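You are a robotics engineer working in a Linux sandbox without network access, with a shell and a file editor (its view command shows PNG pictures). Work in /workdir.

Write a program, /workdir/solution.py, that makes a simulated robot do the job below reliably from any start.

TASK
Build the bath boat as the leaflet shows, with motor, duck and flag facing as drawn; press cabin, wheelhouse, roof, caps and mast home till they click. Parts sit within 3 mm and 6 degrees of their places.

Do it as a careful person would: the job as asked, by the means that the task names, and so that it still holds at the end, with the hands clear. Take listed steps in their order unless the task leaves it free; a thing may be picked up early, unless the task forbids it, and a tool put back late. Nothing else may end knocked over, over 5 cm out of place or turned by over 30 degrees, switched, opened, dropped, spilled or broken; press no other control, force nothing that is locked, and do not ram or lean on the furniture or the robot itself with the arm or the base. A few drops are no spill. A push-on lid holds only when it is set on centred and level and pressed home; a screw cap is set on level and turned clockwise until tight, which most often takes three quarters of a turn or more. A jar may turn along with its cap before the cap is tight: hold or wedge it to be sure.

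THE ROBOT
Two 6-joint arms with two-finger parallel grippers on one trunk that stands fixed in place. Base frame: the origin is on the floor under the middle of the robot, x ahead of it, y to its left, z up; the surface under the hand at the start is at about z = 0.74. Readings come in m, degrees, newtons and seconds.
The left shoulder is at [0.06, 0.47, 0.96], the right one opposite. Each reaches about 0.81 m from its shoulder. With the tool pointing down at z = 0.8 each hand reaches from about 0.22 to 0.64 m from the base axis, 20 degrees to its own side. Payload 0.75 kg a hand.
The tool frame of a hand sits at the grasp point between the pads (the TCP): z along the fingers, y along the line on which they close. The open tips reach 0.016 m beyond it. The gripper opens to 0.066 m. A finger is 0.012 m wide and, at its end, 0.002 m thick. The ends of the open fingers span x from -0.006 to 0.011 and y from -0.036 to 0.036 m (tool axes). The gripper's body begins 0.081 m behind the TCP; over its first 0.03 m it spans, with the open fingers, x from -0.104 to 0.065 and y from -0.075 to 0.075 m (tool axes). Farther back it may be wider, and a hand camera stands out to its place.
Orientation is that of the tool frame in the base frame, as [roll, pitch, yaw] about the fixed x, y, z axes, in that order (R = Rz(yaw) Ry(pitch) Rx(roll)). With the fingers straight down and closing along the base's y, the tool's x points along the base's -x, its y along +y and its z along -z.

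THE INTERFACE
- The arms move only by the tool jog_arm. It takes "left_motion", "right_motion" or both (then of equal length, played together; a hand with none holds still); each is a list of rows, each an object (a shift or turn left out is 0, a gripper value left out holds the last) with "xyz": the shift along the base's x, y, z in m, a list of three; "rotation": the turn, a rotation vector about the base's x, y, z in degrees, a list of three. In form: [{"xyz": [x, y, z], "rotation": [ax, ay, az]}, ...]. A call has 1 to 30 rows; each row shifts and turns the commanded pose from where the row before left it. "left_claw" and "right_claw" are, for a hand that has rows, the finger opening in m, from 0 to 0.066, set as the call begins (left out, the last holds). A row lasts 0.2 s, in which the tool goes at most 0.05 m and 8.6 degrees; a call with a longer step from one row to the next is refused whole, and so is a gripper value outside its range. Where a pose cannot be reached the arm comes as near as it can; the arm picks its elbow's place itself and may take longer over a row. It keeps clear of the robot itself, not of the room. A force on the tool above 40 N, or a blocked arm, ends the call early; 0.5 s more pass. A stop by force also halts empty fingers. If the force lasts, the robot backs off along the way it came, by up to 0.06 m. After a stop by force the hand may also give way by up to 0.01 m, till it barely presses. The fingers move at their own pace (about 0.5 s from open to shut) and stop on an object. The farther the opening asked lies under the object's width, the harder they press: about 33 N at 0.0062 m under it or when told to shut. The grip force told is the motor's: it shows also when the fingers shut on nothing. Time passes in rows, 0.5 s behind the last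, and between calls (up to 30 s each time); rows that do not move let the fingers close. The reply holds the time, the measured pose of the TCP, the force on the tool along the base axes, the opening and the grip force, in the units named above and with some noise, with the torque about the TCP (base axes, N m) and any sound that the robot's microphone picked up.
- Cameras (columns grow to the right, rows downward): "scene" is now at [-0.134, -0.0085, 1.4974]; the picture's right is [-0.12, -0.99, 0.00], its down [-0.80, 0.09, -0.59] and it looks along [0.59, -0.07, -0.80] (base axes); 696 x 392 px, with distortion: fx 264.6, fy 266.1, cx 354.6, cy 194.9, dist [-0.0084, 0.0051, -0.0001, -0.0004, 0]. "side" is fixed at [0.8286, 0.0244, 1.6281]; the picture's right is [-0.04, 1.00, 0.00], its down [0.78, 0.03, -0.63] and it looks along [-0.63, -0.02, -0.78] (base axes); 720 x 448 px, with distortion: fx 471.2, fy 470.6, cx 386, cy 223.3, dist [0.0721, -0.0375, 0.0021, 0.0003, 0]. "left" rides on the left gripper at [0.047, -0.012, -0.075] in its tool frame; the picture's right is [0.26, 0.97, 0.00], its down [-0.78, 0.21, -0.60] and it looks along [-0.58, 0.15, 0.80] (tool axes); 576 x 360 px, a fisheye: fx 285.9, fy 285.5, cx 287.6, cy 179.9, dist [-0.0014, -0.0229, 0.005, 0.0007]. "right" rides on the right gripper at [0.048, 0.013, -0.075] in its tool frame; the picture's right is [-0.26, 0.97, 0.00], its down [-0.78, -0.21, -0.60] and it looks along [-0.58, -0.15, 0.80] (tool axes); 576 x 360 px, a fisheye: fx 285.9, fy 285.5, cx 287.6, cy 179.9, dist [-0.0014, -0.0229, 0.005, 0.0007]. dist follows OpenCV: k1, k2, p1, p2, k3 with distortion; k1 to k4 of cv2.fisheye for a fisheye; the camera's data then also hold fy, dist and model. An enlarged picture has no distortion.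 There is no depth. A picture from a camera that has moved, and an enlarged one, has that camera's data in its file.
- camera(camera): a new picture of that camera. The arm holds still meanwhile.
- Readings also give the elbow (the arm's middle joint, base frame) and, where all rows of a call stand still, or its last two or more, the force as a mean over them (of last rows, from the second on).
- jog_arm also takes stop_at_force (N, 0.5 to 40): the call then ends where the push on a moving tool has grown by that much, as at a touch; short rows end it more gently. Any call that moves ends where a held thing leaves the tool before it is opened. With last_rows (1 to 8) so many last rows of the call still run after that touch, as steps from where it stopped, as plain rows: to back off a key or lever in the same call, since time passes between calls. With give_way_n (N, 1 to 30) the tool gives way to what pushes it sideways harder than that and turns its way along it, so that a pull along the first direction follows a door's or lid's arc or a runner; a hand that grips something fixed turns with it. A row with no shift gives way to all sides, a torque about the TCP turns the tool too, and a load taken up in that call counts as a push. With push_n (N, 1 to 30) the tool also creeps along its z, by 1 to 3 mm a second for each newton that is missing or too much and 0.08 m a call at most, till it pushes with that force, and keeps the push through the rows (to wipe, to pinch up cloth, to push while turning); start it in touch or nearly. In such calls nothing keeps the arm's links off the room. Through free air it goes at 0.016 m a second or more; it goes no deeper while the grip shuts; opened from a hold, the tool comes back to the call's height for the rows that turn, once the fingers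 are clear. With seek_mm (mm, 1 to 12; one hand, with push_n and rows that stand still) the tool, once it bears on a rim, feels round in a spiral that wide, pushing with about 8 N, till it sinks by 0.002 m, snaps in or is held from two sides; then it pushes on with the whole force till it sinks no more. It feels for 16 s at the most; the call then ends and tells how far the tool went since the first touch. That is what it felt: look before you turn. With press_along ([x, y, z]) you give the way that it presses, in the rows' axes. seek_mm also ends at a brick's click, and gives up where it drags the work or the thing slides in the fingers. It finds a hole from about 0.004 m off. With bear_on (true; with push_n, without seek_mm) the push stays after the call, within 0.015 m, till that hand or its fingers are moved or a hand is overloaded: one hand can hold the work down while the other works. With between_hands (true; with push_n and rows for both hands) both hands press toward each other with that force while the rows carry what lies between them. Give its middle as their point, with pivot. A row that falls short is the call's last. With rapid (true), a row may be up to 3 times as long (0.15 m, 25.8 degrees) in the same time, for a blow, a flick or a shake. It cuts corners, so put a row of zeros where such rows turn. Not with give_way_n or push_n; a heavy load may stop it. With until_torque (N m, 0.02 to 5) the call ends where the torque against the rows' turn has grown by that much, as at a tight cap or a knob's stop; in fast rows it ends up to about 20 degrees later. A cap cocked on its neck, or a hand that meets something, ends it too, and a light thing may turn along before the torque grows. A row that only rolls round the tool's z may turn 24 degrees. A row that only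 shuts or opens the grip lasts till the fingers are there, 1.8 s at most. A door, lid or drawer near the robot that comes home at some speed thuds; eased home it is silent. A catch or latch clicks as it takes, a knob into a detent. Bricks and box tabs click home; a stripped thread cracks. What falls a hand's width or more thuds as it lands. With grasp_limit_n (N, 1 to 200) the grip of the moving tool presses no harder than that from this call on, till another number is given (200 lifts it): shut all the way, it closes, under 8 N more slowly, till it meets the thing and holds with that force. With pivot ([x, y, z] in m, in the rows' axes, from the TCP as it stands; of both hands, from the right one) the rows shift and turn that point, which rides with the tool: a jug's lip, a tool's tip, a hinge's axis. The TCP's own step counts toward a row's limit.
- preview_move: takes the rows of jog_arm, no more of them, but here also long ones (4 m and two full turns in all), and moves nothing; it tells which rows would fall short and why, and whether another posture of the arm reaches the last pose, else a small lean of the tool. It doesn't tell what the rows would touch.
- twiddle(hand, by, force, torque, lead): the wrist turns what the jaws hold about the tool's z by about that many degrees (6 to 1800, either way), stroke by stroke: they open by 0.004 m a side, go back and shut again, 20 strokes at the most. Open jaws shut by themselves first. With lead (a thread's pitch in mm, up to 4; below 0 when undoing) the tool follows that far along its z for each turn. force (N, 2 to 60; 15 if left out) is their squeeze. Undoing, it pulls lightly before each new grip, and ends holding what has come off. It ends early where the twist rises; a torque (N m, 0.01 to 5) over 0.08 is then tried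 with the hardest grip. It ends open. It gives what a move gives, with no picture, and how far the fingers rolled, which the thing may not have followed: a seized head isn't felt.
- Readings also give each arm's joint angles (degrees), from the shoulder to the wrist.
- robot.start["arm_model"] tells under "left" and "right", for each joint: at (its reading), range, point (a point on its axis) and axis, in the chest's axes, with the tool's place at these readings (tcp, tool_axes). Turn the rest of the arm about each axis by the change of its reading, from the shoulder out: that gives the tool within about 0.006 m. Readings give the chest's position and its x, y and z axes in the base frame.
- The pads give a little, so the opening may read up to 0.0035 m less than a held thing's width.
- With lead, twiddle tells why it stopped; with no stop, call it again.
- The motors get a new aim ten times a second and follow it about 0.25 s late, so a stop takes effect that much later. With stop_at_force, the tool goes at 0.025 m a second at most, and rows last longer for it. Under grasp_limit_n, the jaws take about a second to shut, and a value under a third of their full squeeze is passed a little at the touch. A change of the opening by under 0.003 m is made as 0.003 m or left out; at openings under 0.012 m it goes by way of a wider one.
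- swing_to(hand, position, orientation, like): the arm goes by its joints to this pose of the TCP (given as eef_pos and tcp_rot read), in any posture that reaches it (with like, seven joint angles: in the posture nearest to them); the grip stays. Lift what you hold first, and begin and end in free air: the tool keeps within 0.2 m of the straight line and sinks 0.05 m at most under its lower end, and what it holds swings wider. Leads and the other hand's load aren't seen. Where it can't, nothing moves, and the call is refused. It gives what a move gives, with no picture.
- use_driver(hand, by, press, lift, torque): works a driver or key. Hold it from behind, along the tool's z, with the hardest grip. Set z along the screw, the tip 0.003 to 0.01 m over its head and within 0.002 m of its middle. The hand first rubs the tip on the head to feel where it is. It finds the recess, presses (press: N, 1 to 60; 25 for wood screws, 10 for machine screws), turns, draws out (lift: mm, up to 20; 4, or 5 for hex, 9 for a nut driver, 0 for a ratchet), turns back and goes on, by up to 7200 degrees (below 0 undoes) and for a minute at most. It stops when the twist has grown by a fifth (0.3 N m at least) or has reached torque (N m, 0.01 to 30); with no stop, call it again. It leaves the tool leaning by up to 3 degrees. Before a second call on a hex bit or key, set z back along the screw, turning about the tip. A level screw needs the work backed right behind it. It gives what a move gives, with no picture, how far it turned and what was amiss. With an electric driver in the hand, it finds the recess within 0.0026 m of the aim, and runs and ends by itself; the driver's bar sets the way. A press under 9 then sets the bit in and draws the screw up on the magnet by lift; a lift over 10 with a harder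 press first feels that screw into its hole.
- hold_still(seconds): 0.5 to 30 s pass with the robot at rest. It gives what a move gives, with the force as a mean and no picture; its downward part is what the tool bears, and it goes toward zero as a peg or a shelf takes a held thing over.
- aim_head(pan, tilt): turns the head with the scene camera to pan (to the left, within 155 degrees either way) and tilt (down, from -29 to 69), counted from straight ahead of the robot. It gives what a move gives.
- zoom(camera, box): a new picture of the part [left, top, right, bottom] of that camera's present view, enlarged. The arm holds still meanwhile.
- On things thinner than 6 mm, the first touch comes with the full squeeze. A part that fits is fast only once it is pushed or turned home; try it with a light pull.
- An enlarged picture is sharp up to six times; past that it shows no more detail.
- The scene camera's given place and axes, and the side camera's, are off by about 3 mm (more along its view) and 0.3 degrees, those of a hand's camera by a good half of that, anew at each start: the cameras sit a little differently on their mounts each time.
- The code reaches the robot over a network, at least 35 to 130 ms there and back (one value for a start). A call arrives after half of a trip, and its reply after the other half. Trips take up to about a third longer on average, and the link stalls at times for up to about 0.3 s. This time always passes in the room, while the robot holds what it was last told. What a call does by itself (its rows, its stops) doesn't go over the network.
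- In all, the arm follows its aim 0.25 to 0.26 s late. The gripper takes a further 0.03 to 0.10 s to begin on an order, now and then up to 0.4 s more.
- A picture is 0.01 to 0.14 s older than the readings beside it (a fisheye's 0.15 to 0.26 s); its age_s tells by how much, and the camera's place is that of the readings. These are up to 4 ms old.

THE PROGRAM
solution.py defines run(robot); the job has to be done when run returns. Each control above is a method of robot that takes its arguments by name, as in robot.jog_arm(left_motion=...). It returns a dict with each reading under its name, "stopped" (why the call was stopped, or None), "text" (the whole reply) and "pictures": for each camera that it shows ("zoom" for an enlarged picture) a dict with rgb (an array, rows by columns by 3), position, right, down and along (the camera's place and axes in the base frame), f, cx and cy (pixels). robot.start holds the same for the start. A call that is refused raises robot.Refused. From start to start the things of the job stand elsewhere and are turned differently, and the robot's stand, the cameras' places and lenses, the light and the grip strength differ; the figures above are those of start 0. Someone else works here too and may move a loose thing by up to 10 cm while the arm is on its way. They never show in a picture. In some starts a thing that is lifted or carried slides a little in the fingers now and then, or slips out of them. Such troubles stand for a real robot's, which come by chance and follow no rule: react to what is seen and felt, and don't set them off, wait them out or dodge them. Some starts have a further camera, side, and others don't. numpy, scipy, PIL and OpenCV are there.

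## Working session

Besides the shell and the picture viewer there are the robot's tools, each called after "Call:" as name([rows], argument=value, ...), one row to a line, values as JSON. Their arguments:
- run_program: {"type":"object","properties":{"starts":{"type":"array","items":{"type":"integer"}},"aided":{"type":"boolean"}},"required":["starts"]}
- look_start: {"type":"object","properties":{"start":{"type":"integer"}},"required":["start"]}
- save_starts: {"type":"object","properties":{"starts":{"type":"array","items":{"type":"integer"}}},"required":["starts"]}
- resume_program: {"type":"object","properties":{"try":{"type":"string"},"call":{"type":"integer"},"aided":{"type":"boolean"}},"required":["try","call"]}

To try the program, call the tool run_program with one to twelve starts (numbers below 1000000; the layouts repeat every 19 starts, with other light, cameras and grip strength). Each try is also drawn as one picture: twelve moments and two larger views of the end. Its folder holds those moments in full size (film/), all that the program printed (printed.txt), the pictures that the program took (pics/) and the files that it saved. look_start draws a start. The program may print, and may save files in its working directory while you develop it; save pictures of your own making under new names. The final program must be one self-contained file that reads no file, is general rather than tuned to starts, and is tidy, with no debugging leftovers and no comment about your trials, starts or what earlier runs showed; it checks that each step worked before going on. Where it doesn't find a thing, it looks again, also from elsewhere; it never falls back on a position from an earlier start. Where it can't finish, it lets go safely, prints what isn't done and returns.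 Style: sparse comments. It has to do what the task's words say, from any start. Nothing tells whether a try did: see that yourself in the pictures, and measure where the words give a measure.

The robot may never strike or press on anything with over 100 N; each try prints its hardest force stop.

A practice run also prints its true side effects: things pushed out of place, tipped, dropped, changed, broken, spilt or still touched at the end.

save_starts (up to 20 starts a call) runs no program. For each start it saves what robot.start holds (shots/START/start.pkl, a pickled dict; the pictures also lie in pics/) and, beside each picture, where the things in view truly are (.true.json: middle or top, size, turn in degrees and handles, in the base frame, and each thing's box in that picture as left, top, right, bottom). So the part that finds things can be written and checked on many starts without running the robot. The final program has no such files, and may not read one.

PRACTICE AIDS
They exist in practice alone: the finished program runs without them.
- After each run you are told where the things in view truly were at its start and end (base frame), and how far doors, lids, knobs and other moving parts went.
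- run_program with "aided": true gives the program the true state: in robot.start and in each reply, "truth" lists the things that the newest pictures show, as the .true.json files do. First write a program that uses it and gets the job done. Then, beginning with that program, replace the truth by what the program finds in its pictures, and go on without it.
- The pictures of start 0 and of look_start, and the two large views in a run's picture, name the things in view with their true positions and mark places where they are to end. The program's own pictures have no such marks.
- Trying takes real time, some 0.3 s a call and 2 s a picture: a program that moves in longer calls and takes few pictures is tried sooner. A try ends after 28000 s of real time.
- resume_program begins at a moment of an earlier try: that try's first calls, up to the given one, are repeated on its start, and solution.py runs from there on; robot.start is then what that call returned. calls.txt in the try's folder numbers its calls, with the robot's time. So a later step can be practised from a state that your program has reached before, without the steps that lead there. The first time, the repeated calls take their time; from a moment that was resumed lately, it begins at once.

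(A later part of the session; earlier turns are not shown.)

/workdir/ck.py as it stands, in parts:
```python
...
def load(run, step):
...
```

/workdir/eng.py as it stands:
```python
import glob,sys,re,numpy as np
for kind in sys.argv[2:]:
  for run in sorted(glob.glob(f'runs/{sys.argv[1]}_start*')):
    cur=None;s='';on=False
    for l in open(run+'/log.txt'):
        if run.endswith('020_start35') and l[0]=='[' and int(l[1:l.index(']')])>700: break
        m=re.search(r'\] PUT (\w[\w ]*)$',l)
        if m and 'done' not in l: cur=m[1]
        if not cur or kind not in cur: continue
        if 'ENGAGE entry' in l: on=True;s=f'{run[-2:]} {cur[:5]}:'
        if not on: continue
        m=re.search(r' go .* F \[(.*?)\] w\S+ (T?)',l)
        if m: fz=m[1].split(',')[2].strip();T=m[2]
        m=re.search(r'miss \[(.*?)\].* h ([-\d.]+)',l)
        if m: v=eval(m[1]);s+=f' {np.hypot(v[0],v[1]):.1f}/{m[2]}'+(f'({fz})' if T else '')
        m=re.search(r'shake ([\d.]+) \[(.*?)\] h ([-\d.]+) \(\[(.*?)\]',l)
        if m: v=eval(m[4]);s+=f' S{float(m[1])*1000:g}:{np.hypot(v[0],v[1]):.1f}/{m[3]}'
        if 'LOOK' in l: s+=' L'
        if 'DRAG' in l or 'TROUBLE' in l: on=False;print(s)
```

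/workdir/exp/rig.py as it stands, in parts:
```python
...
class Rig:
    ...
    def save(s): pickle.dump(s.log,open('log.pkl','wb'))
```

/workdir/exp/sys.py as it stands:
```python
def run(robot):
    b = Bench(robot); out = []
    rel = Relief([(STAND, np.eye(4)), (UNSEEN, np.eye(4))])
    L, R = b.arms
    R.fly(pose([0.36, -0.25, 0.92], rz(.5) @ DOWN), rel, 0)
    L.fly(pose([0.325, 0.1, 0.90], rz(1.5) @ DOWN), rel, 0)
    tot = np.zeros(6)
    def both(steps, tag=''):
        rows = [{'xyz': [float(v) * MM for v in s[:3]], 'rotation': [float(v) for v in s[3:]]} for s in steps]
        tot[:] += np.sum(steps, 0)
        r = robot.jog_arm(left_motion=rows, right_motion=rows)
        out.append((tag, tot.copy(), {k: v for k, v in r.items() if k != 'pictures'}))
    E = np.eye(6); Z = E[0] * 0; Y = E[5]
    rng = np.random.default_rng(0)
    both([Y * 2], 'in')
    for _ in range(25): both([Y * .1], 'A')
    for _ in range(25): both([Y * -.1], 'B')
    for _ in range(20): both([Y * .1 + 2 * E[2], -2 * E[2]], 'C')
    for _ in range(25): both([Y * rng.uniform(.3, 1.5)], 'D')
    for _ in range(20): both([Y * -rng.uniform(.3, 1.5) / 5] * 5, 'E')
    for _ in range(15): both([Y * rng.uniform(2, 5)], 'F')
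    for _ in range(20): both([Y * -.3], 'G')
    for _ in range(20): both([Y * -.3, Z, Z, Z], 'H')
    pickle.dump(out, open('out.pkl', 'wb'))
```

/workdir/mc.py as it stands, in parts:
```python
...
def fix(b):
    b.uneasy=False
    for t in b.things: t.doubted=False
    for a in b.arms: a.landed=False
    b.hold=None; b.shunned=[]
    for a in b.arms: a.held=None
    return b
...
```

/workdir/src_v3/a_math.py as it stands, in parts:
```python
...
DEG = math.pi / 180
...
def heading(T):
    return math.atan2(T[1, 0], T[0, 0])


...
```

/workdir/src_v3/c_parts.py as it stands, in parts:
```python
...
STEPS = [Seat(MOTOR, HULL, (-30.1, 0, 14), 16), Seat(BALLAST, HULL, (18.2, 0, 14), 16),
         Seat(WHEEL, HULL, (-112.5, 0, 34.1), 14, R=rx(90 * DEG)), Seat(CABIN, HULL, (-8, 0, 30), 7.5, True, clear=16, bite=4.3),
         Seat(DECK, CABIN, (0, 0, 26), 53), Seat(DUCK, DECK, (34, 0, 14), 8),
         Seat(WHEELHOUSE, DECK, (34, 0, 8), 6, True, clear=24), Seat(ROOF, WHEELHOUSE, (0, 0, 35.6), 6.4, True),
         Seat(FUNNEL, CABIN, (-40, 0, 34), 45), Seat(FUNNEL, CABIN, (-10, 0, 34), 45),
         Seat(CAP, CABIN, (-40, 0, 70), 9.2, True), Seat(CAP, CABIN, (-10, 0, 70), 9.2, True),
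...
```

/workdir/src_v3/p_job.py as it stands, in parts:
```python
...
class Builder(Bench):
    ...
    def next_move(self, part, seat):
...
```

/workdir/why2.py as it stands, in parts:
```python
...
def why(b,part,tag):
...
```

```bash
cd /workdir && ls runs | sed 's/_start.*//' | uniq -c | tr '\n' ' '; python jolt.py 017 018 019 020; python eng.py 020 funnel ring mast | cut -c1-330
```

```text
      1 002       4 003       4 004       2 005       1 006      10 007       9 008       2 009       2 010       1 011       2 012       1 013       1 014       1 015       4 016       4 017       1 018      12 019      12 020       1 021       1 022       1 023       1 024       1 025       1 026       3 027       3 028 017_start12 480 483 wheelhouse duck -1 tilt 32 hull 0 [-3.  6.] [] 
/017_start7 579 582 wheelhouse duck -1 tilt 33 hull 0 [-4.  6.] [] 
019_start19 600 603 wheelhouse duck 0 tilt 5 hull 0 [0. 0.] [] 
019_start19 603 606 wheelhouse duck -4 tilt 47 hull 0 [ 1. 11.] [] 
019_start19 618 630 wheelhouse duck -3 tilt 4 hull 0 [0. 0.] [(1.5, '5.0'), (3.0, '5.1')] 
019_start19 630 641 wheelhouse duck 4 tilt 0 hull 1 [1. 3.] [(1.5, '5.3'), (3.0, '2.7')] 
019_start19 679 682 wheelhouse duck 1 tilt 5 hull 0 [0. 0.] [] 
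019_start25 663 675 wheelhouse duck -4 tilt 0 hull 0 [0. 1.] [(1.5, '7.3'), (3.0, '7.0')] 
019_start25 675 684 wheelhouse duck 3 tilt 0 hull 1 [0. 4.] [(1.5, '2.4')] 
019_start25 780 787 wheelhouse duck 1 tilt 4 hull 0 [0. 0.] [] 
019_start29 464 467 wheelhouse duck 0 tilt 7 hull 0 [0. 0.] [] 
019_start29 506 517 wheelhouse duck 2 tilt 6 hull 0 [-1.  0.] [(1.5, '5.3'), (3.0, '4.6')] 
019_start29 517 529 wheelhouse duck -35 tilt 23 hull 0 [0. 3.] [(1.5, '4.1'), (3.0, '3.7')] 
019_start29 541 553 wheelhouse duck -26 tilt 0 hull 0 [1. 0.] [(1.5, '4.7'), (3.0, '4.2')] 
019_start29 589 596 wheelhouse duck 3 tilt 0 hull 0 [0. 0.] [] 
019_start30 490 500 wheelhouse duck 5 tilt 0 hull 0 [0. 2.] [(1.5, '2.2')] 
020_start35 454 466 wheelhouse duck -9 tilt 0 hull 0 [0. 1.] [(1.5, '5.9'), (3.0, '5.4')] 
020_start39 703 714 cap duck -14 tilt 19 hull 6 [ 4. -2.] [(2.0, '1.3')] 
020_start39 758 770 cap duck -3 tilt 0 hull 0 [-2. -1.] [(1.5, '8.8'), (3.0, '8.3')] 
('cap', 'other') 64 >=2: 0 >=4: 0
('cap', 'press') 24 >=2: 0 >=4: 0
('cap', 'shake') 15 >=2: 2 >=4: 1
('funnel', 'other') 62 >=2: 0 >=4: 0
('funnel', 'press') 17 >=2: 0 >=4: 0
('funnel', 'shake') 24 >=2: 1 >=4: 0
('life ring', 'other') 24 >=2: 0 >=4: 0
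('life ring', 'press') 2 >=2: 0 >=4: 0
('life ring', 'shake') 3 >=2: 0 >=4: 0
('mast', 'other') 60 >=2: 0 >=4: 0
('mast', 'press') 10 >=2: 0 >=4: 0
('mast', 'shake') 14 >=2: 0 >=4: 0
('roof', 'other') 37 >=2: 0 >=4: 0
('roof', 'press') 13 >=2: 0 >=4: 0
('roof', 'shake') 8 >=2: 0 >=4: 0
('wheelhouse', 'other') 144 >=2: 3 >=4: 1
('wheelhouse', 'press') 14 >=2: 0 >=4: 0
('wheelhouse', 'shake') 33 >=2: 16 >=4: 6
31 funne: 1.0/47.4 1.0/47.3 0.8/46.4 0.5/46.3 1.0/41.7(4) 0.9/31.5(3) 1.6/22.3(3) 0.8/11.1(3) 0.3/4.7(3) 1.2/-0.1(2)
31 funne: 0.6/46.0 1.1/45.3 1.0/50.4 0.4/48.8 0.6/43.5(1) 0.8/43.2(2) S1.5:2.9/42.8 1.6/39.8(1) 1.4/29.9(1) 0.8/25.9(7) 0.3/17.9(0) 2.0/11.4(2) 2.5/7.6(2) 1.9/7.2(3) S2:3.0/6.0 1.9/5.7(1) S2:2.6/4.8 2.9/5.0(2)
32 funne: 1.3/46.9 0.4/46.7 0.6/42.9(1) 0.8/42.6(0) S1.5:2.9/41.9 3.5/30.0(0) 3.0/18.7(4) 1.4/11.5(0) 2.1/10.4(3) 1.8/9.3(1) 2.5/9.2(1) S2:5.2/8.3 3.6/8.3(0) S2:5.9/8.1 5.4/7.3(1)
32 funne: 0.5/48.3 0.6/42.8(2) 1.4/39.4(1) 1.3/26.4(-1) 0.4/18.9(3) 0.6/9.4(2) 1.7/8.3(0) 1.9/8.5(0) S2:3.6/7.9 3.6/7.8(2) S2:4.6/6.8 1.8/7.1(0)
33 funne: 0.8/47.0 0.5/45.7 0.5/46.0 0.1/46.3 0.1/41.7(-1) 1.2/30.8(-1) 0.8/19.3(-1) 0.3/17.1(6) 0.5/9.3(0) 3.6/9.1(4) S2:2.7/6.1 0.9/5.6(2) S2:0.8/4.4 2.2/4.4(3)
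33 funne: 2.5/48.3 0.5/43.2 0.7/48.3 0.3/47.3 0.4/40.9(-1) 0.7/30.6(-1) 2.2/19.4(-2) 2.1/12.6(2) 1.3/6.4(1) 1.2/7.7(3) S2:2.6/5.6 1.2/-0.8(2)
34 funne: 0.1/46.7 0.1/44.9 0.4/42.9(-1) 0.2/41.9(0) 1.9/30.0(-1) 1.7/17.1(-1) 1.1/11.4(2) 2.6/13.2(0) S2:3.5/10.4 1.2/9.7(1) S2:1.7/10.0 1.7/10.1(1)
34 funne: 0.8/47.3 0.4/46.2 0.2/42.7(-1) 0.6/41.8(-1) 0.6/32.7(0) 3.0/19.6(-1) 2.1/15.3(6) 1.2/11.4(0) 1.3/10.1(0) 1.5/10.3(1) S2:2.3/10.8 3.4/10.5(1) S2:4.3/9.2 3.2/8.8(1)
35 funne: 0.4/49.0 0.5/48.3 0.7/47.4 0.8/47.3 0.8/44.1(-1) 0.7/43.1(0) S1.5:3.4/41.1 0.7/31.4(0) 1.0/21.8(0) 1.9/13.5(1) 2.8/5.7(2) 1.3/1.1(3) 0.9/0.6(3)
35 funne: 1.1/45.4 1.3/48.0 0.8/48.2 0.8/48.4 0.1/44.0(1) 0.2/43.5(2) S1.5:2.5/43.3 2.0/42.0(1) 0.7/30.8(-1) 2.5/21.8(3) 0.3/10.3(4) 0.5/3.2(4) 1.2/-0.1(5)
37 funne: 1.0/49.0 0.5/46.5 0.7/46.9 0.7/47.6 1.4/42.9(1) 1.5/42.8(2) S1.5:1.0/42.1 2.1/28.8(-1) 1.3/19.5(-1) 2.0/18.2(0) 3.2/18.1(2) S2:2.9/16.0 3.8/13.0(3) 2.6/12.5(3) S2:2.4/9.0 1.6/8.8(1)
37 funne: 1.4/46.0 1.2/45.7 1.9/45.9 0.2/45.8 3.5/43.8(11) 4.7/43.8(11) S1.5:5.1/43.3 4.8/43.3(10) S3:3.1/40.0 4.2/33.7(7) 5.6/32.2(16) 5.5/31.5(12) S2:4.2/28.0 3.7/24.9(8) 2.5/18.4(3) 4.4/10.6(5) 4.3/9.8(5) S2:3.2/6.0 3.7/5.5(2)
38 funne: 0.6/49.3 2.4/54.5 1.2/49.4 1.3/45.9 0.3/42.0(2) 1.1/31.4(4) 1.4/22.9(8) 1.4/14.9(6) 2.2/6.2(2) 1.8/6.0(1) S2:4.2/3.6 2.7/2.6(2) 2.2/2.2(1)
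38 funne: 0.4/47.1 1.0/41.2 0.4/46.0 0.1/41.8(-1) 1.0/31.8(-1) 1.6/19.7(-2) 1.4/11.9(1) 1.6/5.7(1) 0.2/4.1(1) 0.8/4.2(2) S2:1.5/3.4 1.5/3.2(3) S2:2.1/2.6 1.1/2.4(0)
39 funne: 0.7/47.8 0.3/48.3 0.7/48.4 1.0/47.9 1.1/41.8(3) 1.5/32.7(4) 0.3/17.9(4) 0.4/7.9(3) 1.1/3.6(3) 0.5/-1.2(3)
39 funne: 2.2/49.7 0.6/43.2 1.0/43.1 1.1/44.0 0.9/44.1(-1) 0.8/41.5(-1) 0.4/32.3(-2) 0.7/23.6(-1) 0.5/16.6(1) 0.9/15.5(4) 1.2/9.2(0) 2.5/10.7(3) S2:2.2/8.1 1.4/7.8(1) S2:2.4/5.7 1.7/4.8(3)
40 funne: 1.1/48.7 0.8/49.0 1.3/46.9 0.6/46.4 0.4/41.9(0) 1.4/29.6(-1) 2.3/16.5(-2) 3.0/9.1(0) 3.1/6.8(1) 2.1/10.9(0) S2:3.3/10.1 0.7/5.3(3) 1.1/4.9(3) S2:2.1/3.4 1.9/3.4(1)
40 funne: 0.2/48.5 0.3/48.0 1.7/44.6 1.9/42.8 1.3/40.1(0) 1.1/30.0(-1) 1.1/19.6(-1) 1.1/10.8(1) 2.2/3.3(-2) 2.2/3.6(-2) S2:6.5/2.3 3.9/2.0(1)
41 funne: 1.9/49.4 1.7/42.8 2.0/43.1 0.8/43.8 0.3/42.6(0) 0.0/42.4(0) S1.5:2.2/40.8 1.7/30.0(0) 1.9/16.9(-1) 2.0/6.9(0) 1.1/9.8(0) S2:4.6/9.4 3.9/9.4(1) S2:6.1/9.5 1.8/8.4(0) 1.9/8.2(3)
41 funne: 0.7/42.6 0.4/44.1 0.6/45.5 0.6/47.0 0.2/42.0(-2) 0.6/33.9(-1) 0.8/24.6(-1) 1.6/14.7(1) 1.0/7.4(1) 3.0/4.4(-1) 0.9/5.8(1) S2:3.1/5.4 1.6/3.8(0) 1.9/3.7(1) S2:3.6/4.5 3.0/4.1(2)
31 life : 0.5/20.2 0.4/18.7 0.5/17.0 1.7/16.7 0.9/11.9(2) 1.3/2.4(3) 1.6/1.3(4) 1.4/1.4(3)
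32 life : 0.5/18.2 0.5/17.5 0.6/17.2 0.7/17.0 0.7/11.0(4) 0.6/3.1(4) 0.6/0.7(7)
33 life : 2.3/19.2 1.0/19.4 1.2/19.7 1.0/18.6 1.6/16.1(-1) 1.1/14.8(1) S1.5:3.1/12.9 2.3/3.7(1) 0.4/0.8(1) 0.5/0.7(2)
34 life : 1.8/20.9 0.7/15.8 0.4/14.6 0.5/19.0 2.8/17.0(8) 1.3/15.6(5) S1.5:0.6/11.0 1.1/5.5(3) 3.2/4.3(4) 0.8/3.0(2) 1.9/2.6(3)
37 life : 1.5/18.7 1.3/17.0 0.8/16.0 1.4/16.0 2.2/9.8(3) 1.4/5.8(4) 1.6/2.5(4) 1.3/2.4(2)
39 life : 1.6/18.6 0.7/16.4 1.0/15.3 0.9/15.2 1.5/11.1(4) 0.9/3.2(4) 0.7/1.3(9) 0.8/1.3(9)
40 life : 0.7/19.4 0.6/18.5 0.5/16.8 0.6/15.6 0.8/12.0(4) 0.7/3.3(4) 1.4/0.9(8) 0.6/1.2(5)
41 life : 1.5/19.3 2.4/17.0 0.9/16.5 0.7/15.8 0.8/13.3(4) 1.8/10.7(3) 0.4/3.6(4) 0.2/0.7(8)
31 mast: 0.5/17.8 0.8/17.4 0.4/17.2 0.8/15.2(6) 0.7/15.2(9) S1.5:0.4/12.6 0.9/4.4(3) 1.1/3.1(3) 0.5/2.6(2)
31 mast: 0.9/18.5 1.8/17.4 2.1/16.6 0.4/16.1 0.3/10.8(3) 2.1/1.5(9) 1.1/1.3(13)
32 mast: 1.5/17.8 1.1/17.4 1.2/17.9 1.4/16.8 0.8/16.1(10) 0.7/16.1(9) S1.5:0.9/16.1 0.9/16.1(11) S3:1.7/16.2 2.1/27.6 0.8/25.2 L 2.1/20.4 1.6/16.0 0.1/16.1 0.7/16.3 1.2/15.8(13) 1.4/15.8(14) S1.5:4.4/16.1 4.1/15.6(14) S3:2.7/15.8 0.9/27.2 0.5/22.7 L 0.4/17.6 0.2/15.4(-3) 1.0/14.7(2) S1.5:1.1/14.8 0.1/14.4(5) S3:1.9/12.3 2.4/5.2(
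32 mast: 1.8/17.5 1.8/16.3 1.4/16.3 0.8/16.0 0.1/11.2(4) 1.0/3.5(4) 1.1/0.6(14)
33 mast: 1.2/17.7 0.6/17.3 0.4/16.5 0.6/16.4 1.6/14.9(5) 1.8/14.6(4) S1.5:1.0/10.5 1.0/4.6(3) 0.8/3.8(3) S2:1.0/2.1
33 mast: 4.0/13.0 1.3/18.4 0.4/17.0 1.4/17.1(0) 1.7/17.0(3) S1.5:2.1/15.9 1.8/12.2(1) 1.3/2.5(2) 1.2/2.4(3)
34 mast: 1.6/16.8 1.6/16.6 0.5/16.0 0.6/11.9(3) 0.7/3.6(4) 0.6/3.3(5) S2:1.2/3.1 1.2/3.1(8) S2:0.5/3.1 0.4/2.9(8)
34 mast: 0.6/19.0 3.3/17.0 1.1/16.5 0.3/15.4 1.2/10.2(3) 1.8/3.5(3) 0.9/2.8(3)
37 mast: 1.1/17.8 1.7/17.9 0.6/17.7 1.0/17.4 0.0/11.1(4) 0.8/4.2(4) 0.8/3.1(3) 0.7/2.3(4)
37 mast: 2.4/16.6 1.2/16.3 1.4/16.0 1.3/15.9 0.3/15.5(8) 3.4/15.1(14) S1.5:1.4/10.5 1.3/5.1(3) 2.7/2.9(4) 2.1/2.7(2)
38 mast: 1.3/18.0 1.3/16.4 1.3/16.4 1.5/16.5 1.4/16.4(12) 1.5/16.4(12) S1.5:0.8/16.7 0.8/16.7(13) S3:0.8/16.4 1.3/25.5 1.2/21.5 L 0.4/17.7 0.7/16.5(10) 0.9/16.5(12) S1.5:1.0/16.4 0.8/16.3(13) S3:0.9/16.4 1.4/25.7 1.0/23.5 L 0.6/17.1 0.3/16.7 1.0/15.7(8) 1.0/15.7(11) S1.5:1.6/13.2 0.6/11.1(2) 0.4/2.3(3)
38 mast: 0.5/18.4 1.1/11.6(4) 0.9/2.5(4) 0.5/1.1(8) 0.6/1.0(10)
39 mast: 2.4/19.2 1.3/16.7 0.2/16.6 0.5/12.2(4) 1.9/1.8(4)
39 mast: 0.2/19.1 0.7/17.1 0.7/16.1 0.3/16.1 1.6/15.5(16) 1.6/15.5(16) S1.5:6.8/6.3 1.1/1.9(3) 2.1/1.4(11)
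40 mast: 1.0/16.8 0.7/16.7 0.6/16.5 0.5/16.6 0.4/13.3(4) 0.9/12.6(4) 1.6/4.7(4) 2.2/2.9(6) 2.2/2.9(7)
41 mast: 0.5/18.1 0.4/17.8 0.2/17.9 1.3/15.4(8) 1.3/15.4(9) S1.5:0.6/10.8 0.9/4.0(3) 0.6/2.4(6)
41 mast: 1.2/19.0 1.3/15.3 0.6/14.3 0.7/14.1 1.3/11.8(3) 0.4/4.2(4) 0.6/2.3(8) 0.7/2.2(10)
```

```bash
cd /workdir && awk '/STEP 6 /,/STEP 7 /' runs/020_start33/log.txt | awk '/PUT wheelhouse/,0' | grep -v " go " | cut -c1-170 | head -120; cat lk.py mont.py | head -40
```

```text
[446] PUT wheelhouse
[449]   LOOK 71 l ['wheelhouse', 'hull', 'deck']
[450]     fit hull         ok  e0.58 p1.6 n300 m2 [1.0, -0.0, -0.0] [-0.1, 0.0, 0.0]
[450]     fit deck         ok  e0.47 p2.0 n300 m1 [0.3, -0.1, 0.2] [-0.1, -0.2, -0.1]
[450]     fit wheelhouse   ok  e0.62 p0.9 n300 m3 [-0.5, -0.8, -0.5] [0.6, -0.4, -0.1]
[450]     = hull at [0.3313, -0.0091, 0.7631] yaw -14.0 tilt 0.2 sd [0.3, 0.3, 0.4] [0.1, 0.1, 0.1] true [0.333, -0.01, 0.763] -14.0 0
[450]     = deck at [0.3236, -0.0061, 0.8078] yaw -12.5 tilt 0.2 sd [0.2, 0.2, 0.4] [0.2, 0.1, 0.2] true [0.327, -0.007, 0.807] -13.0 0
[450]     = wheelhouse at [0.3566, -0.0146, 0.8658] yaw -12.7 tilt 0.3 sd [0.2, 0.2, 0.4] [0.3, 0.3, 0.3] true [0.359, -0.016, 0.865] 167.0 0
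[450]     in hand [-0.2, 0.5, -0.7] [0.5, 0.4, 0.4] offset [-0.3, -1.1, 40.0] tilt 0.4
[451]       miss [1.3, 2.6, -2.3] [-0.3, -0.1, -0.1] h 29.3
[452]       miss [1.4, -1.8, 1.0] [-0.4, -0.2, 0.1] h 19.0
[452]   LOOK 72 l ['wheelhouse', 'hull', 'deck']
[453]     fit hull         ok  e0.58 p1.5 n300 m3 [0.1, 0.3, -0.2] [-0.1, 0.2, -0.0]
[453]     fit deck         ok  e0.48 p1.8 n300 m1 [0.0, 0.2, 0.1] [-0.1, -0.0, 0.0]
[453]     fit wheelhouse   ok  e0.64 p0.9 n300 m0 [-0.0, -0.1, -0.2] [0.0, -0.1, 0.0]
[453]     = hull at [0.3313, -0.0091, 0.7631] yaw -14.0 tilt 0.2 sd [0.2, 0.2, 0.3] [0.1, 0.1, 0.1] true [0.333, -0.01, 0.763] -14.0 0
[453]     = deck at [0.3236, -0.0061, 0.8078] yaw -12.6 tilt 0.2 sd [0.2, 0.2, 0.3] [0.1, 0.1, 0.2] true [0.327, -0.007, 0.807] -13.0 0
[453]     = wheelhouse at [0.357, -0.0093, 0.8452] yaw -12.5 tilt 0.3 sd [0.2, 0.2, 0.4] [0.3, 0.3, 0.3] true [0.36, -0.011, 0.845] 168.0 0
[453]     in hand [-0.3, 0.6, -0.6] [0.6, 0.4, 0.3] offset [0.1, 4.2, 19.4] tilt 0.5
[454]       miss [1.0, 2.8, -2.0] [0.9, -0.1, 0.3] h 17.0
[455]       miss [-0.0, -1.5, 0.7] [-0.1, 0.3, -0.0] h 10.3
[455]   LOOK 73 l ['wheelhouse', 'hull', 'deck']
[456]     fit hull         ok  e0.56 p1.5 n270 m2 [-0.0, -0.1, -0.1] [-0.1, 0.2, -0.1]
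[456]     fit deck         ok  e0.51 p1.6 n300 m1 [-0.1, -0.1, -0.0] [-0.1, -0.1, 0.0]
[456]     fit wheelhouse   ok  e0.63 p0.8 n300 m0 [0.0, -0.1, -0.1] [-0.1, -0.0, 0.0]
[456]     = hull at [0.3313, -0.0091, 0.7631] yaw -14.1 tilt 0.2 sd [0.2, 0.2, 0.3] [0.1, 0.1, 0.1] true [0.333, -0.01, 0.763] -14.0 0
[456]     = deck at [0.3235, -0.0061, 0.8078] yaw -12.6 tilt 0.2 sd [0.2, 0.2, 0.3] [0.1, 0.1, 0.1] true [0.327, -0.007, 0.807] -13.0 0
[456]     = wheelhouse at [0.3584, -0.0095, 0.8368] yaw -12.4 tilt 0.2 sd [0.2, 0.2, 0.4] [0.3, 0.3, 0.3] true [0.361, -0.01, 0.836] 168.0 0
[456]     in hand [-0.3, 0.7, -0.6] [0.5, 0.5, 0.3] offset [1.6, 3.9, 11.0] tilt 0.2
[456]   ENGAGE entry 6.0
[457]       miss [0.1, -2.0, 1.8] [-0.4, 0.2, -0.1] h 6.7
[458]       miss [1.7, -1.1, 1.5] [-0.4, -0.4, 0.3] h 6.0
[459]       miss [-1.7, 0.8, -0.8] [0.2, 0.4, -0.4] h 8.3
[460]       miss [0.2, 0.8, 0.2] [-0.1, -0.0, 0.1] h 7.3
[461]       miss [-1.3, 0.7, -3.7] [-0.1, 0.1, -0.4] h 5.2
[462]       miss [-1.5, 0.9, -4.2] [-0.1, 0.2, -0.4] h 5.2
[463]   shake 0.0015 [-3.0, 9.0, 4.0] h 5.3 ([2.7, -1.4, 5.3], [0.1, 0.1, -0.3]) 
[464]       miss [-2.5, 1.2, -4.2] [-0.1, -0.0, -0.4] h 5.2
[465]   shake 0.003 [-1.0, 2.0, 5.0] h 5.1 ([3.9, -2.1, 5.1], [0.3, -0.1, -0.3]) 
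[466]       miss [-1.5, -0.7, 3.9] [-0.3, -0.2, -0.5] h 14.1
[467]       miss [0.8, -0.9, 0.9] [-0.4, -0.5, 0.2] h 11.1
[467]   LOOK 74 l ['wheelhouse', 'hull', 'deck']
[468]     fit hull         ok  e0.56 p1.5 n296 m1 [0.3, 0.2, 0.2] [-0.1, 0.1, -0.0]
[468]     fit deck         ok  e0.47 p1.5 n300 m3 [-0.8, 0.3, -0.1] [0.1, -0.2, 0.4]
[468]     fit wheelhouse   ok  e0.62 p0.9 n300 m0 [0.0, 0.0, -0.0] [-0.0, 0.2, -0.0]
[468]     = hull at [0.3313, -0.0089, 0.7631] yaw -14.1 tilt 0.2 sd [0.3, 0.3, 0.3] [0.1, 0.1, 0.2] true [0.333, -0.009, 0.763] -14.0 0
[468]     = deck at [0.323, -0.0057, 0.8078] yaw -12.2 tilt 0.2 sd [0.2, 0.2, 0.3] [0.1, 0.1, 0.2] true [0.326, -0.007, 0.807] -12.0 0
[468]     = wheelhouse at [0.3577, -0.0101, 0.8371] yaw -12.7 tilt 0.8 sd [0.2, 0.2, 0.4] [0.4, 0.3, 0.3] true [0.36, -0.011, 0.837] 167.0 1
[468]     in hand [-0.3, 0.7, -0.6] [0.4, 0.4, 0.2] offset [1.1, 2.8, 11.3] tilt 0.8
[469]       miss [1.9, -0.3, 1.5] [0.5, -0.5, 0.6] h 7.0
[470]       miss [1.2, -0.6, 1.5] [0.8, -0.2, 0.6] h 6.0
[471]       miss [0.3, -0.8, 0.2] [0.7, 0.3, 0.6] h 7.3
[472]       miss [0.4, -0.7, -0.2] [0.7, 0.3, 0.6] h 7.7
[473]       miss [0.6, -0.4, -3.7] [1.6, 0.3, 1.1] h 5.2
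[474]       miss [0.5, -0.3, -4.0] [2.4, 0.1, 1.4] h 5.0
[475]   shake 0.0015 [0.0, -0.0, -1.0] h 5.1 ([-1.5, 2.1, 5.1], [2.2, -0.0, 1.8]) 
[476]       miss [-1.9, -0.0, -4.8] [0.6, 0.3, -0.2] h 5.8
[477]   shake 0.003 [-3.0, 8.0, 2.0] h 6.8 ([3.7, -2.8, 6.8], [0.8, 0.6, 0.2]) 
[478]       miss [-2.3, 0.4, 0.3] [-1.6, 0.7, -1.0] h 17.7
[479]       miss [-0.2, -0.1, -4.5] [-1.8, 0.2, -1.3] h 16.5
[479]   LOOK 75 l ['wheelhouse', 'hull', 'deck']
[480]     fit hull         ok  e0.54 p1.4 n290 m1 [0.1, 0.0, 0.1] [-0.1, 0.1, -0.0]
[480]     fit deck         ok  e0.41 p1.8 n300 m1 [0.3, 0.1, 0.2] [0.1, -0.0, 0.2]
[480]     fit wheelhouse   ok  e0.64 p0.8 n300 m0 [0.0, 0.0, -0.0] [-0.1, 0.1, 0.0]
[480]     = hull at [0.3315, -0.0088, 0.7631] yaw -14.1 tilt 0.2 sd [0.3, 0.3, 0.3] [0.1, 0.1, 0.2] true [0.333, -0.009, 0.763] -14.0 0
[480]     = deck at [0.3234, -0.0055, 0.8078] yaw -12.1 tilt 0.2 sd [0.3, 0.2, 0.3] [0.1, 0.1, 0.2] true [0.326, -0.007, 0.807] -12.0 0
[480]     = wheelhouse at [0.3584, -0.011, 0.8427] yaw -10.8 tilt 1.5 sd [0.2, 0.2, 0.4] [0.4, 0.3, 0.3] true [0.361, -0.012, 0.842] 169.0 2
[480]     in hand [-0.3, 0.7, -0.6] [0.4, 0.3, 0.2] offset [1.7, 2.2, 16.9] tilt 1.7
[481]       miss [1.1, 5.4, -5.8] [-0.6, 0.1, -0.5] h 14.3
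[482]       miss [0.6, -0.5, 2.3] [-0.8, 0.0, -0.3] h 5.2
[483]       miss [0.6, -0.5, 2.3] [-0.8, 0.0, -0.3] h 5.2
[484]       miss [-0.3, 0.2, 2.4] [-0.5, 0.4, -0.3] h 5.1
[485]       miss [-0.9, 1.2, -3.1] [-0.1, 0.4, 0.7] h 4.6
[486]       miss [-0.9, 1.3, -3.6] [-0.0, 0.4, 0.7] h 4.6
[487]   shake 0.0015 [1.0, -4.0, 10.0] h 4.6 ([1.8, -1.0, 4.6], [0.1, 0.5, 0.5]) 
[488]       miss [-0.9, 0.9, -3.6] [0.1, 0.4, 0.5] h 4.6
[489]   shake 0.003 [3.0, -8.0, 10.0] h 4.6 ([2.1, -0.7, 4.6], [0.2, 0.4, 0.5]) 
[490]       miss [-0.6, -2.5, 2.9] [-2.2, 0.1, -1.1] h 15.1
[491]       miss [0.8, 0.9, 1.5] [-1.8, -0.4, -0.7] h 10.5
[491]   LOOK 76 l ['wheelhouse', 'hull', 'deck']
[492]     fit hull         ok  e0.56 p1.4 n287 m1 [0.3, 0.1, 0.0] [-0.1, 0.1, 0.0]
[492]     fit deck         ok  e0.41 p1.6 n300 m3 [-0.8, 0.1, -0.2] [0.1, -0.3, 0.1]
[492]     fit wheelhouse   ok  e0.64 p0.9 n300 m0 [0.3, 0.1, 0.2] [-0.2, 1.0, -0.1]
[492]     = hull at [0.3316, -0.0087, 0.7631] yaw -14.1 tilt 0.2 sd [0.3, 0.3, 0.3] [0.1, 0.1, 0.2] true [0.334, -0.009, 0.763] -14.0 0
[492]     = deck at [0.3229, -0.0054, 0.8078] yaw -11.9 tilt 0.1 sd [0.2, 0.2, 0.3] [0.1, 0.1, 0.2] true [0.326, -0.007, 0.807] -12.0 0
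[492]     = wheelhouse at [0.3589, -0.0115, 0.837] yaw -11.3 tilt 2.0 sd [0.2, 0.2, 0.4] [0.4, 0.3, 0.3] true [0.362, -0.013, 0.837] 169.0 2
[492]     in hand [-0.4, 0.7, -0.8] [0.0, -0.6, 0.1] offset [2.1, 1.4, 11.2] tilt 2.1
[493]       miss [-2.1, 2.8, -4.2] [-1.1, -0.1, -1.3] h 12.7
[494]       miss [0.7, 0.6, 2.4] [-1.3, -0.2, -0.6] h 5.1
[495]       miss [0.5, 1.2, 2.5] [-1.2, -0.1, -0.4] h 5.0
[496]       miss [0.3, 1.0, 2.4] [-1.1, 0.1, -0.7] h 5.1
[497]       miss [0.1, 1.4, -3.3] [-0.4, 0.2, 0.0] h 4.8
[498]       miss [0.1, 1.5, -3.6] [0.5, 0.2, 0.2] h 4.6
[499]   shake 0.0015 [1.0, -1.0, 8.0] h 4.7 ([-1.5, -1.0, 4.7], [0.4, 0.1, 0.1]) 
[500]       miss [0.5, 1.1, -3.7] [0.4, 0.3, 0.3] h 4.7
[501]   shake 0.003 [0.0, 0.0, 4.0] h 0.2 ([-4.0, 0.6, 0.2], [-0.1, -0.2, 0.1]) 
[501]   ENGAGED aside [-0.9  0.   0. ]
[501]   DRAG [-4.0, 0.6, 0.2]
[501]   LOOK 77 l ['wheelhouse', 'hull', 'deck']
[502]     fit hull         ok  e0.53 p1.3 n256 m1 [0.0, 0.0, 0.0] [-0.1, 0.1, 0.0]
[502]     fit deck         ok  e0.43 p1.3 n300 m10 [-0.4, -0.9, 0.5] [-0.0, -0.5, -1.7]
[502]     fit wheelhouse   ok  e0.66 p0.9 n300 m0 [0.1, 0.0, 0.2] [-0.1, 0.5, 0.1]
[502]     = hull at [0.3292, -0.0038, 0.7631] yaw -13.5 tilt 0.2 sd [0.3, 0.3, 0.3] [0.1, 0.1, 0.2] true [0.331, -0.004, 0.763] -14.0 0
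[502]     = deck at [0.3201, -0.0013, 0.8078] yaw -13.0 tilt 0.2 sd [0.2, 0.2, 0.3] [0.1, 0.1, 0.2] true [0.324, -0.003, 0.807] -13.0 0
[502]     = wheelhouse at [0.354, -0.009, 0.8265] yaw -12.0 tilt 0.7 sd [0.2, 0.2, 0.4] [0.4, 0.4, 0.3] true [0.357, -0.01, 0.826] 168.0 1
[502]     in hand [-0.4, 0.8, -0.9] [-0.1, -1.0, -0.1] offset [0.4, -0.1, 0.6] tilt 0.8
[503]   press 10 [0.2, -1.1, 9.2] h -0.2 ([-1.0, -2.5, -0.2], [-0.2, -0.5, -0.8]) w33.0 
[504]   press 16 [2.2, -8.0, 17.6] h -0.6 ([-1.1, -2.3, -0.6], [-0.3, -0.5, -0.5]) w33.0 
[505]   press 21 [2.3, -6.9, 19.5] h -0.9 ([-1.2, -2.0, -0.9], [-0.4, -0.4, -0.6]) w33.0 
[506]    TEXT None ['heard: snap']
[506]   press 26 [5.5, -12.3, 25.2] h -1.3 ([-1.6, -1.9, -1.3], [-0.2, -0.4, -0.8]) w33.0 CLICK
[507]   press 3 [-3.5, 10.7, 3.8] h -0.9 ([-1.3, -2.2, -0.9], [-0.4, -0.8, -0.8]) w33.0 CLICK
[507]   DRAG [-1.3, -2.2, -0.9]
[507]   RELEASE at -0.9
[508]   l grip 44.0 -> 44.0 F [-3, 7, 3] 0.1
[509]       miss [0.6, -2.9, 5.3] [-1.9, -0.1, -0.8] 
[510]       miss [0.1, 0.8, 4.2] [-1.6, -0.5, -1.8] 
[511]   l grip 66.0 -> 66.0 F [2, -3, -6] 0.1
[511]   LOOK 78 l ['wheelhouse', 'hull', 'deck']
[512]     fit hull         ok  e0.52 p1.6 n300 m0 [0.0, 0.0, 0.1] [0.0, -0.0, 0.0]
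from dev import *
NK={k.name:k for k in KINDS.values()}
def look(run,n):
    d=pickle.load(open(glob.glob(f'/workdir/runs/{run}')[0]+f'/look{n:03d}.pkl','rb'))
    rgb=cv2.imdecode(d['jpg'],1)
    d['view']=View(dict(rgb=rgb,f=d['f'],cx=d['centre'][0]+.5,cy=d['centre'][1]+.5),d['T'])
    d['fingers']=[(FINGERS[s],d['tool']@pose(s*d['width']/2*EY)) for s in(1,-1)]
    d['bodies']=[(NK[n].shape,T) for n,T,k,b in d['things']]
    return d
import sys
from PIL import Image
def mont(files,out,cols=2,scale=1.0):
    ims=[Image.open(f).convert('RGB') if isinstance(f,str) else Image.fromarray(f) for f in files]
    ims=[i.resize((int(i.width*scale),int(i.height*scale)),Image.LANCZOS) if scale!=1 else i for i in ims]
    w=max(i.width for i in ims);h=max(i.height for i in ims)
    rows=(len(ims)+cols-1)//cols
    M=Image.new('RGB',(w*cols,h*rows))
    for k,i in enumerate(ims): M.paste(i,((k%cols)*w,(k//cols)*h))
    M.save(out)
if __name__=='__main__':
    mont(sys.argv[4:],sys.argv[1],int(sys.argv[2]),float(sys.argv[3]))
```

```bash
cd /workdir; cat mc.py why2.py ck.py; grep -n "NOPLAN\|None" mc.log | head -20; grep -c NOPLAN runs/019*/log.txt runs/020*/log.txt | grep -v ":0"
```

```text
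from ck import *
from scipy.spatial import cKDTree
import time
rng=np.random.default_rng(1); out=[]
def fix(b):
    b.uneasy=False
    for t in b.things: t.doubted=False
    for a in b.arms: a.landed=False
    b.hold=None; b.shunned=[]
    for a in b.arms: a.held=None
    return b
if __name__=='__main__':
  for rep in range(2):
    for s in range(19,31):
        run=f'019_start{s}'
        for step in range(14):
            if not os.path.exists(f'runs/{run}/ck{step:02d}.pkl'): continue
            b=fix(load(run,step)); seat=STEPS[step]
            if not all(t.built for t in b.things if t.kind is seat.mate and t is not b.hull) or not all(t.known for t in b.things): continue
            part=[t for t in b.things if t.kind is seat.kind and not t.built][0]
            if part.parent or part.kind is MAST: continue
            T0=part.T; z0=ground(apply(T0,part.shape.convex),b.fixtures)
            tree=cKDTree(np.vstack([apply(o.T,surface(o.shape,3))[:,:2] for o in b.things if o is not part]+[P[P[:,2]>BOARD_TOP+.002,:2] for P in (apply(T,surface(sh,3)) for sh,T in b.fixtures[1:])]))
            for k in range(50):
                a=rng.random()*6.283; d=rng.uniform(.06,.1)*np.array([np.cos(a),np.sin(a),0]); T=shifted(T0,d); P=apply(T,surface(part.shape,3))
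                gapp=min(tree.query(P[:,:2])[0].min(),P[:,0].min()-.178)
                if gapp>.012 and (ground(apply(T,part.shape.convex),b.fixtures)==z0).all(): break
            else: continue
            part.local=T; t0=time.time(); m=b.next_move(part,seat)
            print(run,step,part.name,np.round(part.middle,3),round(gapp*1000),m and round(m.cost,1),round(time.time()-t0),flush=True)
            out.append((run,step,b.things.index(part),T,m and m.cost)); pickle.dump(out,open('mc.pkl','wb'))
from ck import *
import cv2
from PIL import Image
def why(b,part,tag):
    kind=part.kind;R=b.relief(part);T0=part.T
    Gs=grasps_of(kind);T=T0@Gs.T;ok=(T[:,2,2]<-np.cos(62*DEG))&(np.abs(T[:,2,1])<np.sin(28*DEG))
    T,w,pl=T[ok],Gs.width[ok],Gs.play[ok]
    wide=(w/2+pl)[:,None,None]
    a=R.clearance(np.concatenate([placed(T,TIPS[0],TIPS[1]*x) for x in(wide,w[:,None,None]/2)],1),2)[0]>.0008
    s=R.clearance(placed(T,SHANKS[0],SHANKS[1]*wide),4)[0]>.001
    c=R.clearance(placed(T,housing_points(1)),10)[0]>.002
    p=[np.isfinite(posture_cost(arm.tool,T)) for arm in b.arms]
    txt=f'n{len(T)} t{a.sum()} s{s.sum()} h{c.sum()} all{(a&s&c).sum()} ik{[int(x.sum()) for x in p]} {[int((x&a&s&c).sum()) for x in p]}'
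    print(tag,np.round(part.middle,3),'z axis',T0[:3,2],txt)
    H=b.relief().maps[0];m=part.middle;x,y=((m[:2]-R.CORNER)/MM).astype(int)
    im=cv2.applyColorMap(np.clip((np.pad(H,200,mode='edge')[y+50:y+350,x+50:x+350]-TABLE)*3000,0,255).astype(np.uint8),cv2.COLORMAP_TURBO)[...,::-1]
    im=cv2.resize(np.ascontiguousarray(im.transpose(1,0,2)[::-1,::-1]),(400,400))
    cv2.putText(im,tag,(3,15),0,0.5,(255,255,255),1)
    return im
if __name__=='__main__':
    ims=[]
    for run,step,kind in(('019_start22',0,MOTOR),('019_start26',1,MOTOR),('019_start19',12,RING),('019_start23',13,MAST)):
        b=load(run,step);part=[t for t in b.things if t.kind is kind][0]
        ims.append(why(b,part,run+' '+kind.name))
    Image.fromarray(np.vstack([np.hstack(ims[:2]),np.hstack(ims[2:])])).save('/tmp/why.png')
import pickle, sys, os, glob, numpy as np
G = {'__name__': 'sol'}
src = ''.join(open(f).read() for f in sorted(glob.glob('/workdir/src/*.py')))
exec(compile(src, 'sol', 'exec'), G); globals().update({k: v for k, v in G.items() if not k.startswith('__')})
np.set_printoptions(precision=2, suppress=True, linewidth=200)
def load(run, step):
    d = {'robot': None}
    for n, v in G.items():
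        d[n] = v
        if isinstance(v, Kind): d[n + '.shape'] = v.shape
    for i, v in enumerate(BOARDS): d[f'B{i}'] = v; d[f'B{i}.shape'] = v.shape
    class U(pickle.Unpickler):
        def persistent_load(self, n): return d[n]
    return U(open(f'/workdir/runs/{run}/ck{step:02d}.pkl', 'rb')).load()[0]
11:019_start19 12 life ring [ 0.31 -0.46  0.75] 50 None 1
26:019_start22 0 motor [0.51 0.53 0.74] 48 None 0
36:019_start24 0 motor [0.57 0.12 0.75] 35 None 0
41:019_start24 5 duck [0.69 0.22 0.75] 22 None 0
49:019_start26 0 motor [0.21 0.13 0.75] 14 None 0
78:019_start30 6 wheelhouse [0.52 0.12 0.76] 51 None 0
88:019_start19 12 life ring [ 0.31 -0.47  0.75] 51 None 0
102:019_start22 0 motor [0.45 0.57 0.74] 57 None 0
153:019_start30 6 wheelhouse [0.54 0.12 0.76] 35 None 0
runs/019_start19/log.txt:10
runs/019_start20/log.txt:2
runs/019_start21/log.txt:2
runs/019_start22/log.txt:10
runs/019_start23/log.txt:11
runs/019_start24/log.txt:1
runs/019_start25/log.txt:1
runs/019_start26/log.txt:9
runs/019_start27/log.txt:1
runs/020_start37/log.txt:1
```

```bash
cd /workdir && export OMP_NUM_THREADS=1 OPENBLAS_NUM_THREADS=1; cat > why3.py <<'E'
from why2 import *
from mc import fix
ims=[]
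for run,step,i,T,c in pickle.load(open('mc.pkl','rb')):
    if c is None:
        b=fix(load(run,step));part=b.things[i];part.local=T
        ims.append(why(b,part,run[-7:]+' '+part.name))
        print('    now',(lambda m:m and m.cost)(b.next_move(part,STEPS[step])),'hull',b.hull.middle,round(heading(b.hull.T)/DEG))
Image.fromarray(np.vstack([np.hstack(ims[k:k+3]) for k in(0,3,6)])).resize((900,900)).save('/tmp/why.png')
E
python why3.py; grep -B3 -A3 NOPLAN runs/020_start37/log.txt | cut -c1-150; grep -c . mc.log; awk '{print $(NF-1)}' mc.log | sort -n | tail -12 | tr '\n' ' '
```

```text
start19 life ring [ 0.31 -0.46  0.75] z axis [0.02 0.02 1.  ] n1248 t0 s1142 h810 all0 ik[0, 908] [0, 0]
    now None hull [0.28 0.01 0.76] -92
start22 motor [0.51 0.53 0.74] z axis [ 0.96  0.   -0.26] n96 t0 s76 h59 all0 ik[28, 0] [0, 0]
    now None hull [ 0.29 -0.    0.76] -90
start24 motor [0.57 0.12 0.75] z axis [-0.19 -0.98 -0.  ] n104 t104 s96 h68 all68 ik[0, 0] [0, 0]
    now None hull [ 0.33 -0.    0.76] -90
start24 duck [0.69 0.22 0.75] z axis [ 0.31 -0.93  0.21] n309 t116 s174 h74 all24 ik[30, 0] [0, 0]
    now None hull [0.34 0.01 0.76] -89
start26 motor [0.21 0.13 0.75] z axis [-0.27 -0.96 -0.  ] n104 t33 s0 h15 all0 ik[97, 10] [0, 0]
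    now None hull [ 0.3  -0.    0.76] -60
start30 wheelhouse [0.52 0.12 0.76] z axis [-0.73 -0.67  0.15] n52 t52 s40 h26 all26 ik[0, 0] [0, 0]
    now None hull [ 0.31 -0.05  0.76] -117
start19 life ring [ 0.31 -0.47  0.75] z axis [0.02 0.02 1.  ] n1248 t0 s1145 h806 all0 ik[0, 908] [0, 0]
    now None hull [0.28 0.01 0.76] -92
start22 motor [0.45 0.57 0.74] z axis [ 0.96  0.   -0.26] n96 t0 s94 h72 all0 ik[62, 0] [0, 0]
    now None hull [ 0.29 -0.    0.76] -90
start30 wheelhouse [0.54 0.12 0.76] z axis [-0.73 -0.67  0.15] n52 t52 s32 h25 all25 ik[0, 0] [0, 0]
    now None hull [ 0.31 -0.05  0.76] -117
[470] TROUBLE the duck has slid in the fingers
[471]   l grip 0.0 -> 15.8 F [-10, 6, 3] 32.7
[471] SITS duck False [-254.0, 45.3, -27.6] [-1.3, 3.4, -167.2]
[471] NOPLAN duck
[471] LETGO
[471] SETDOWN duck
[472]   l go p[0.3345, 0.2027, 0.8229] off [-1.8, -1.1, -1.8] [0.3, 0.2, 0.1] F [12, -7, -6] w15.8  q [-30, 46, 79, -28, 101, -25]
153
8.3 8.8 8.8 8.8 8.8 9.0 9.0 9.5 9.5 9.6 9.8 14.5 
```

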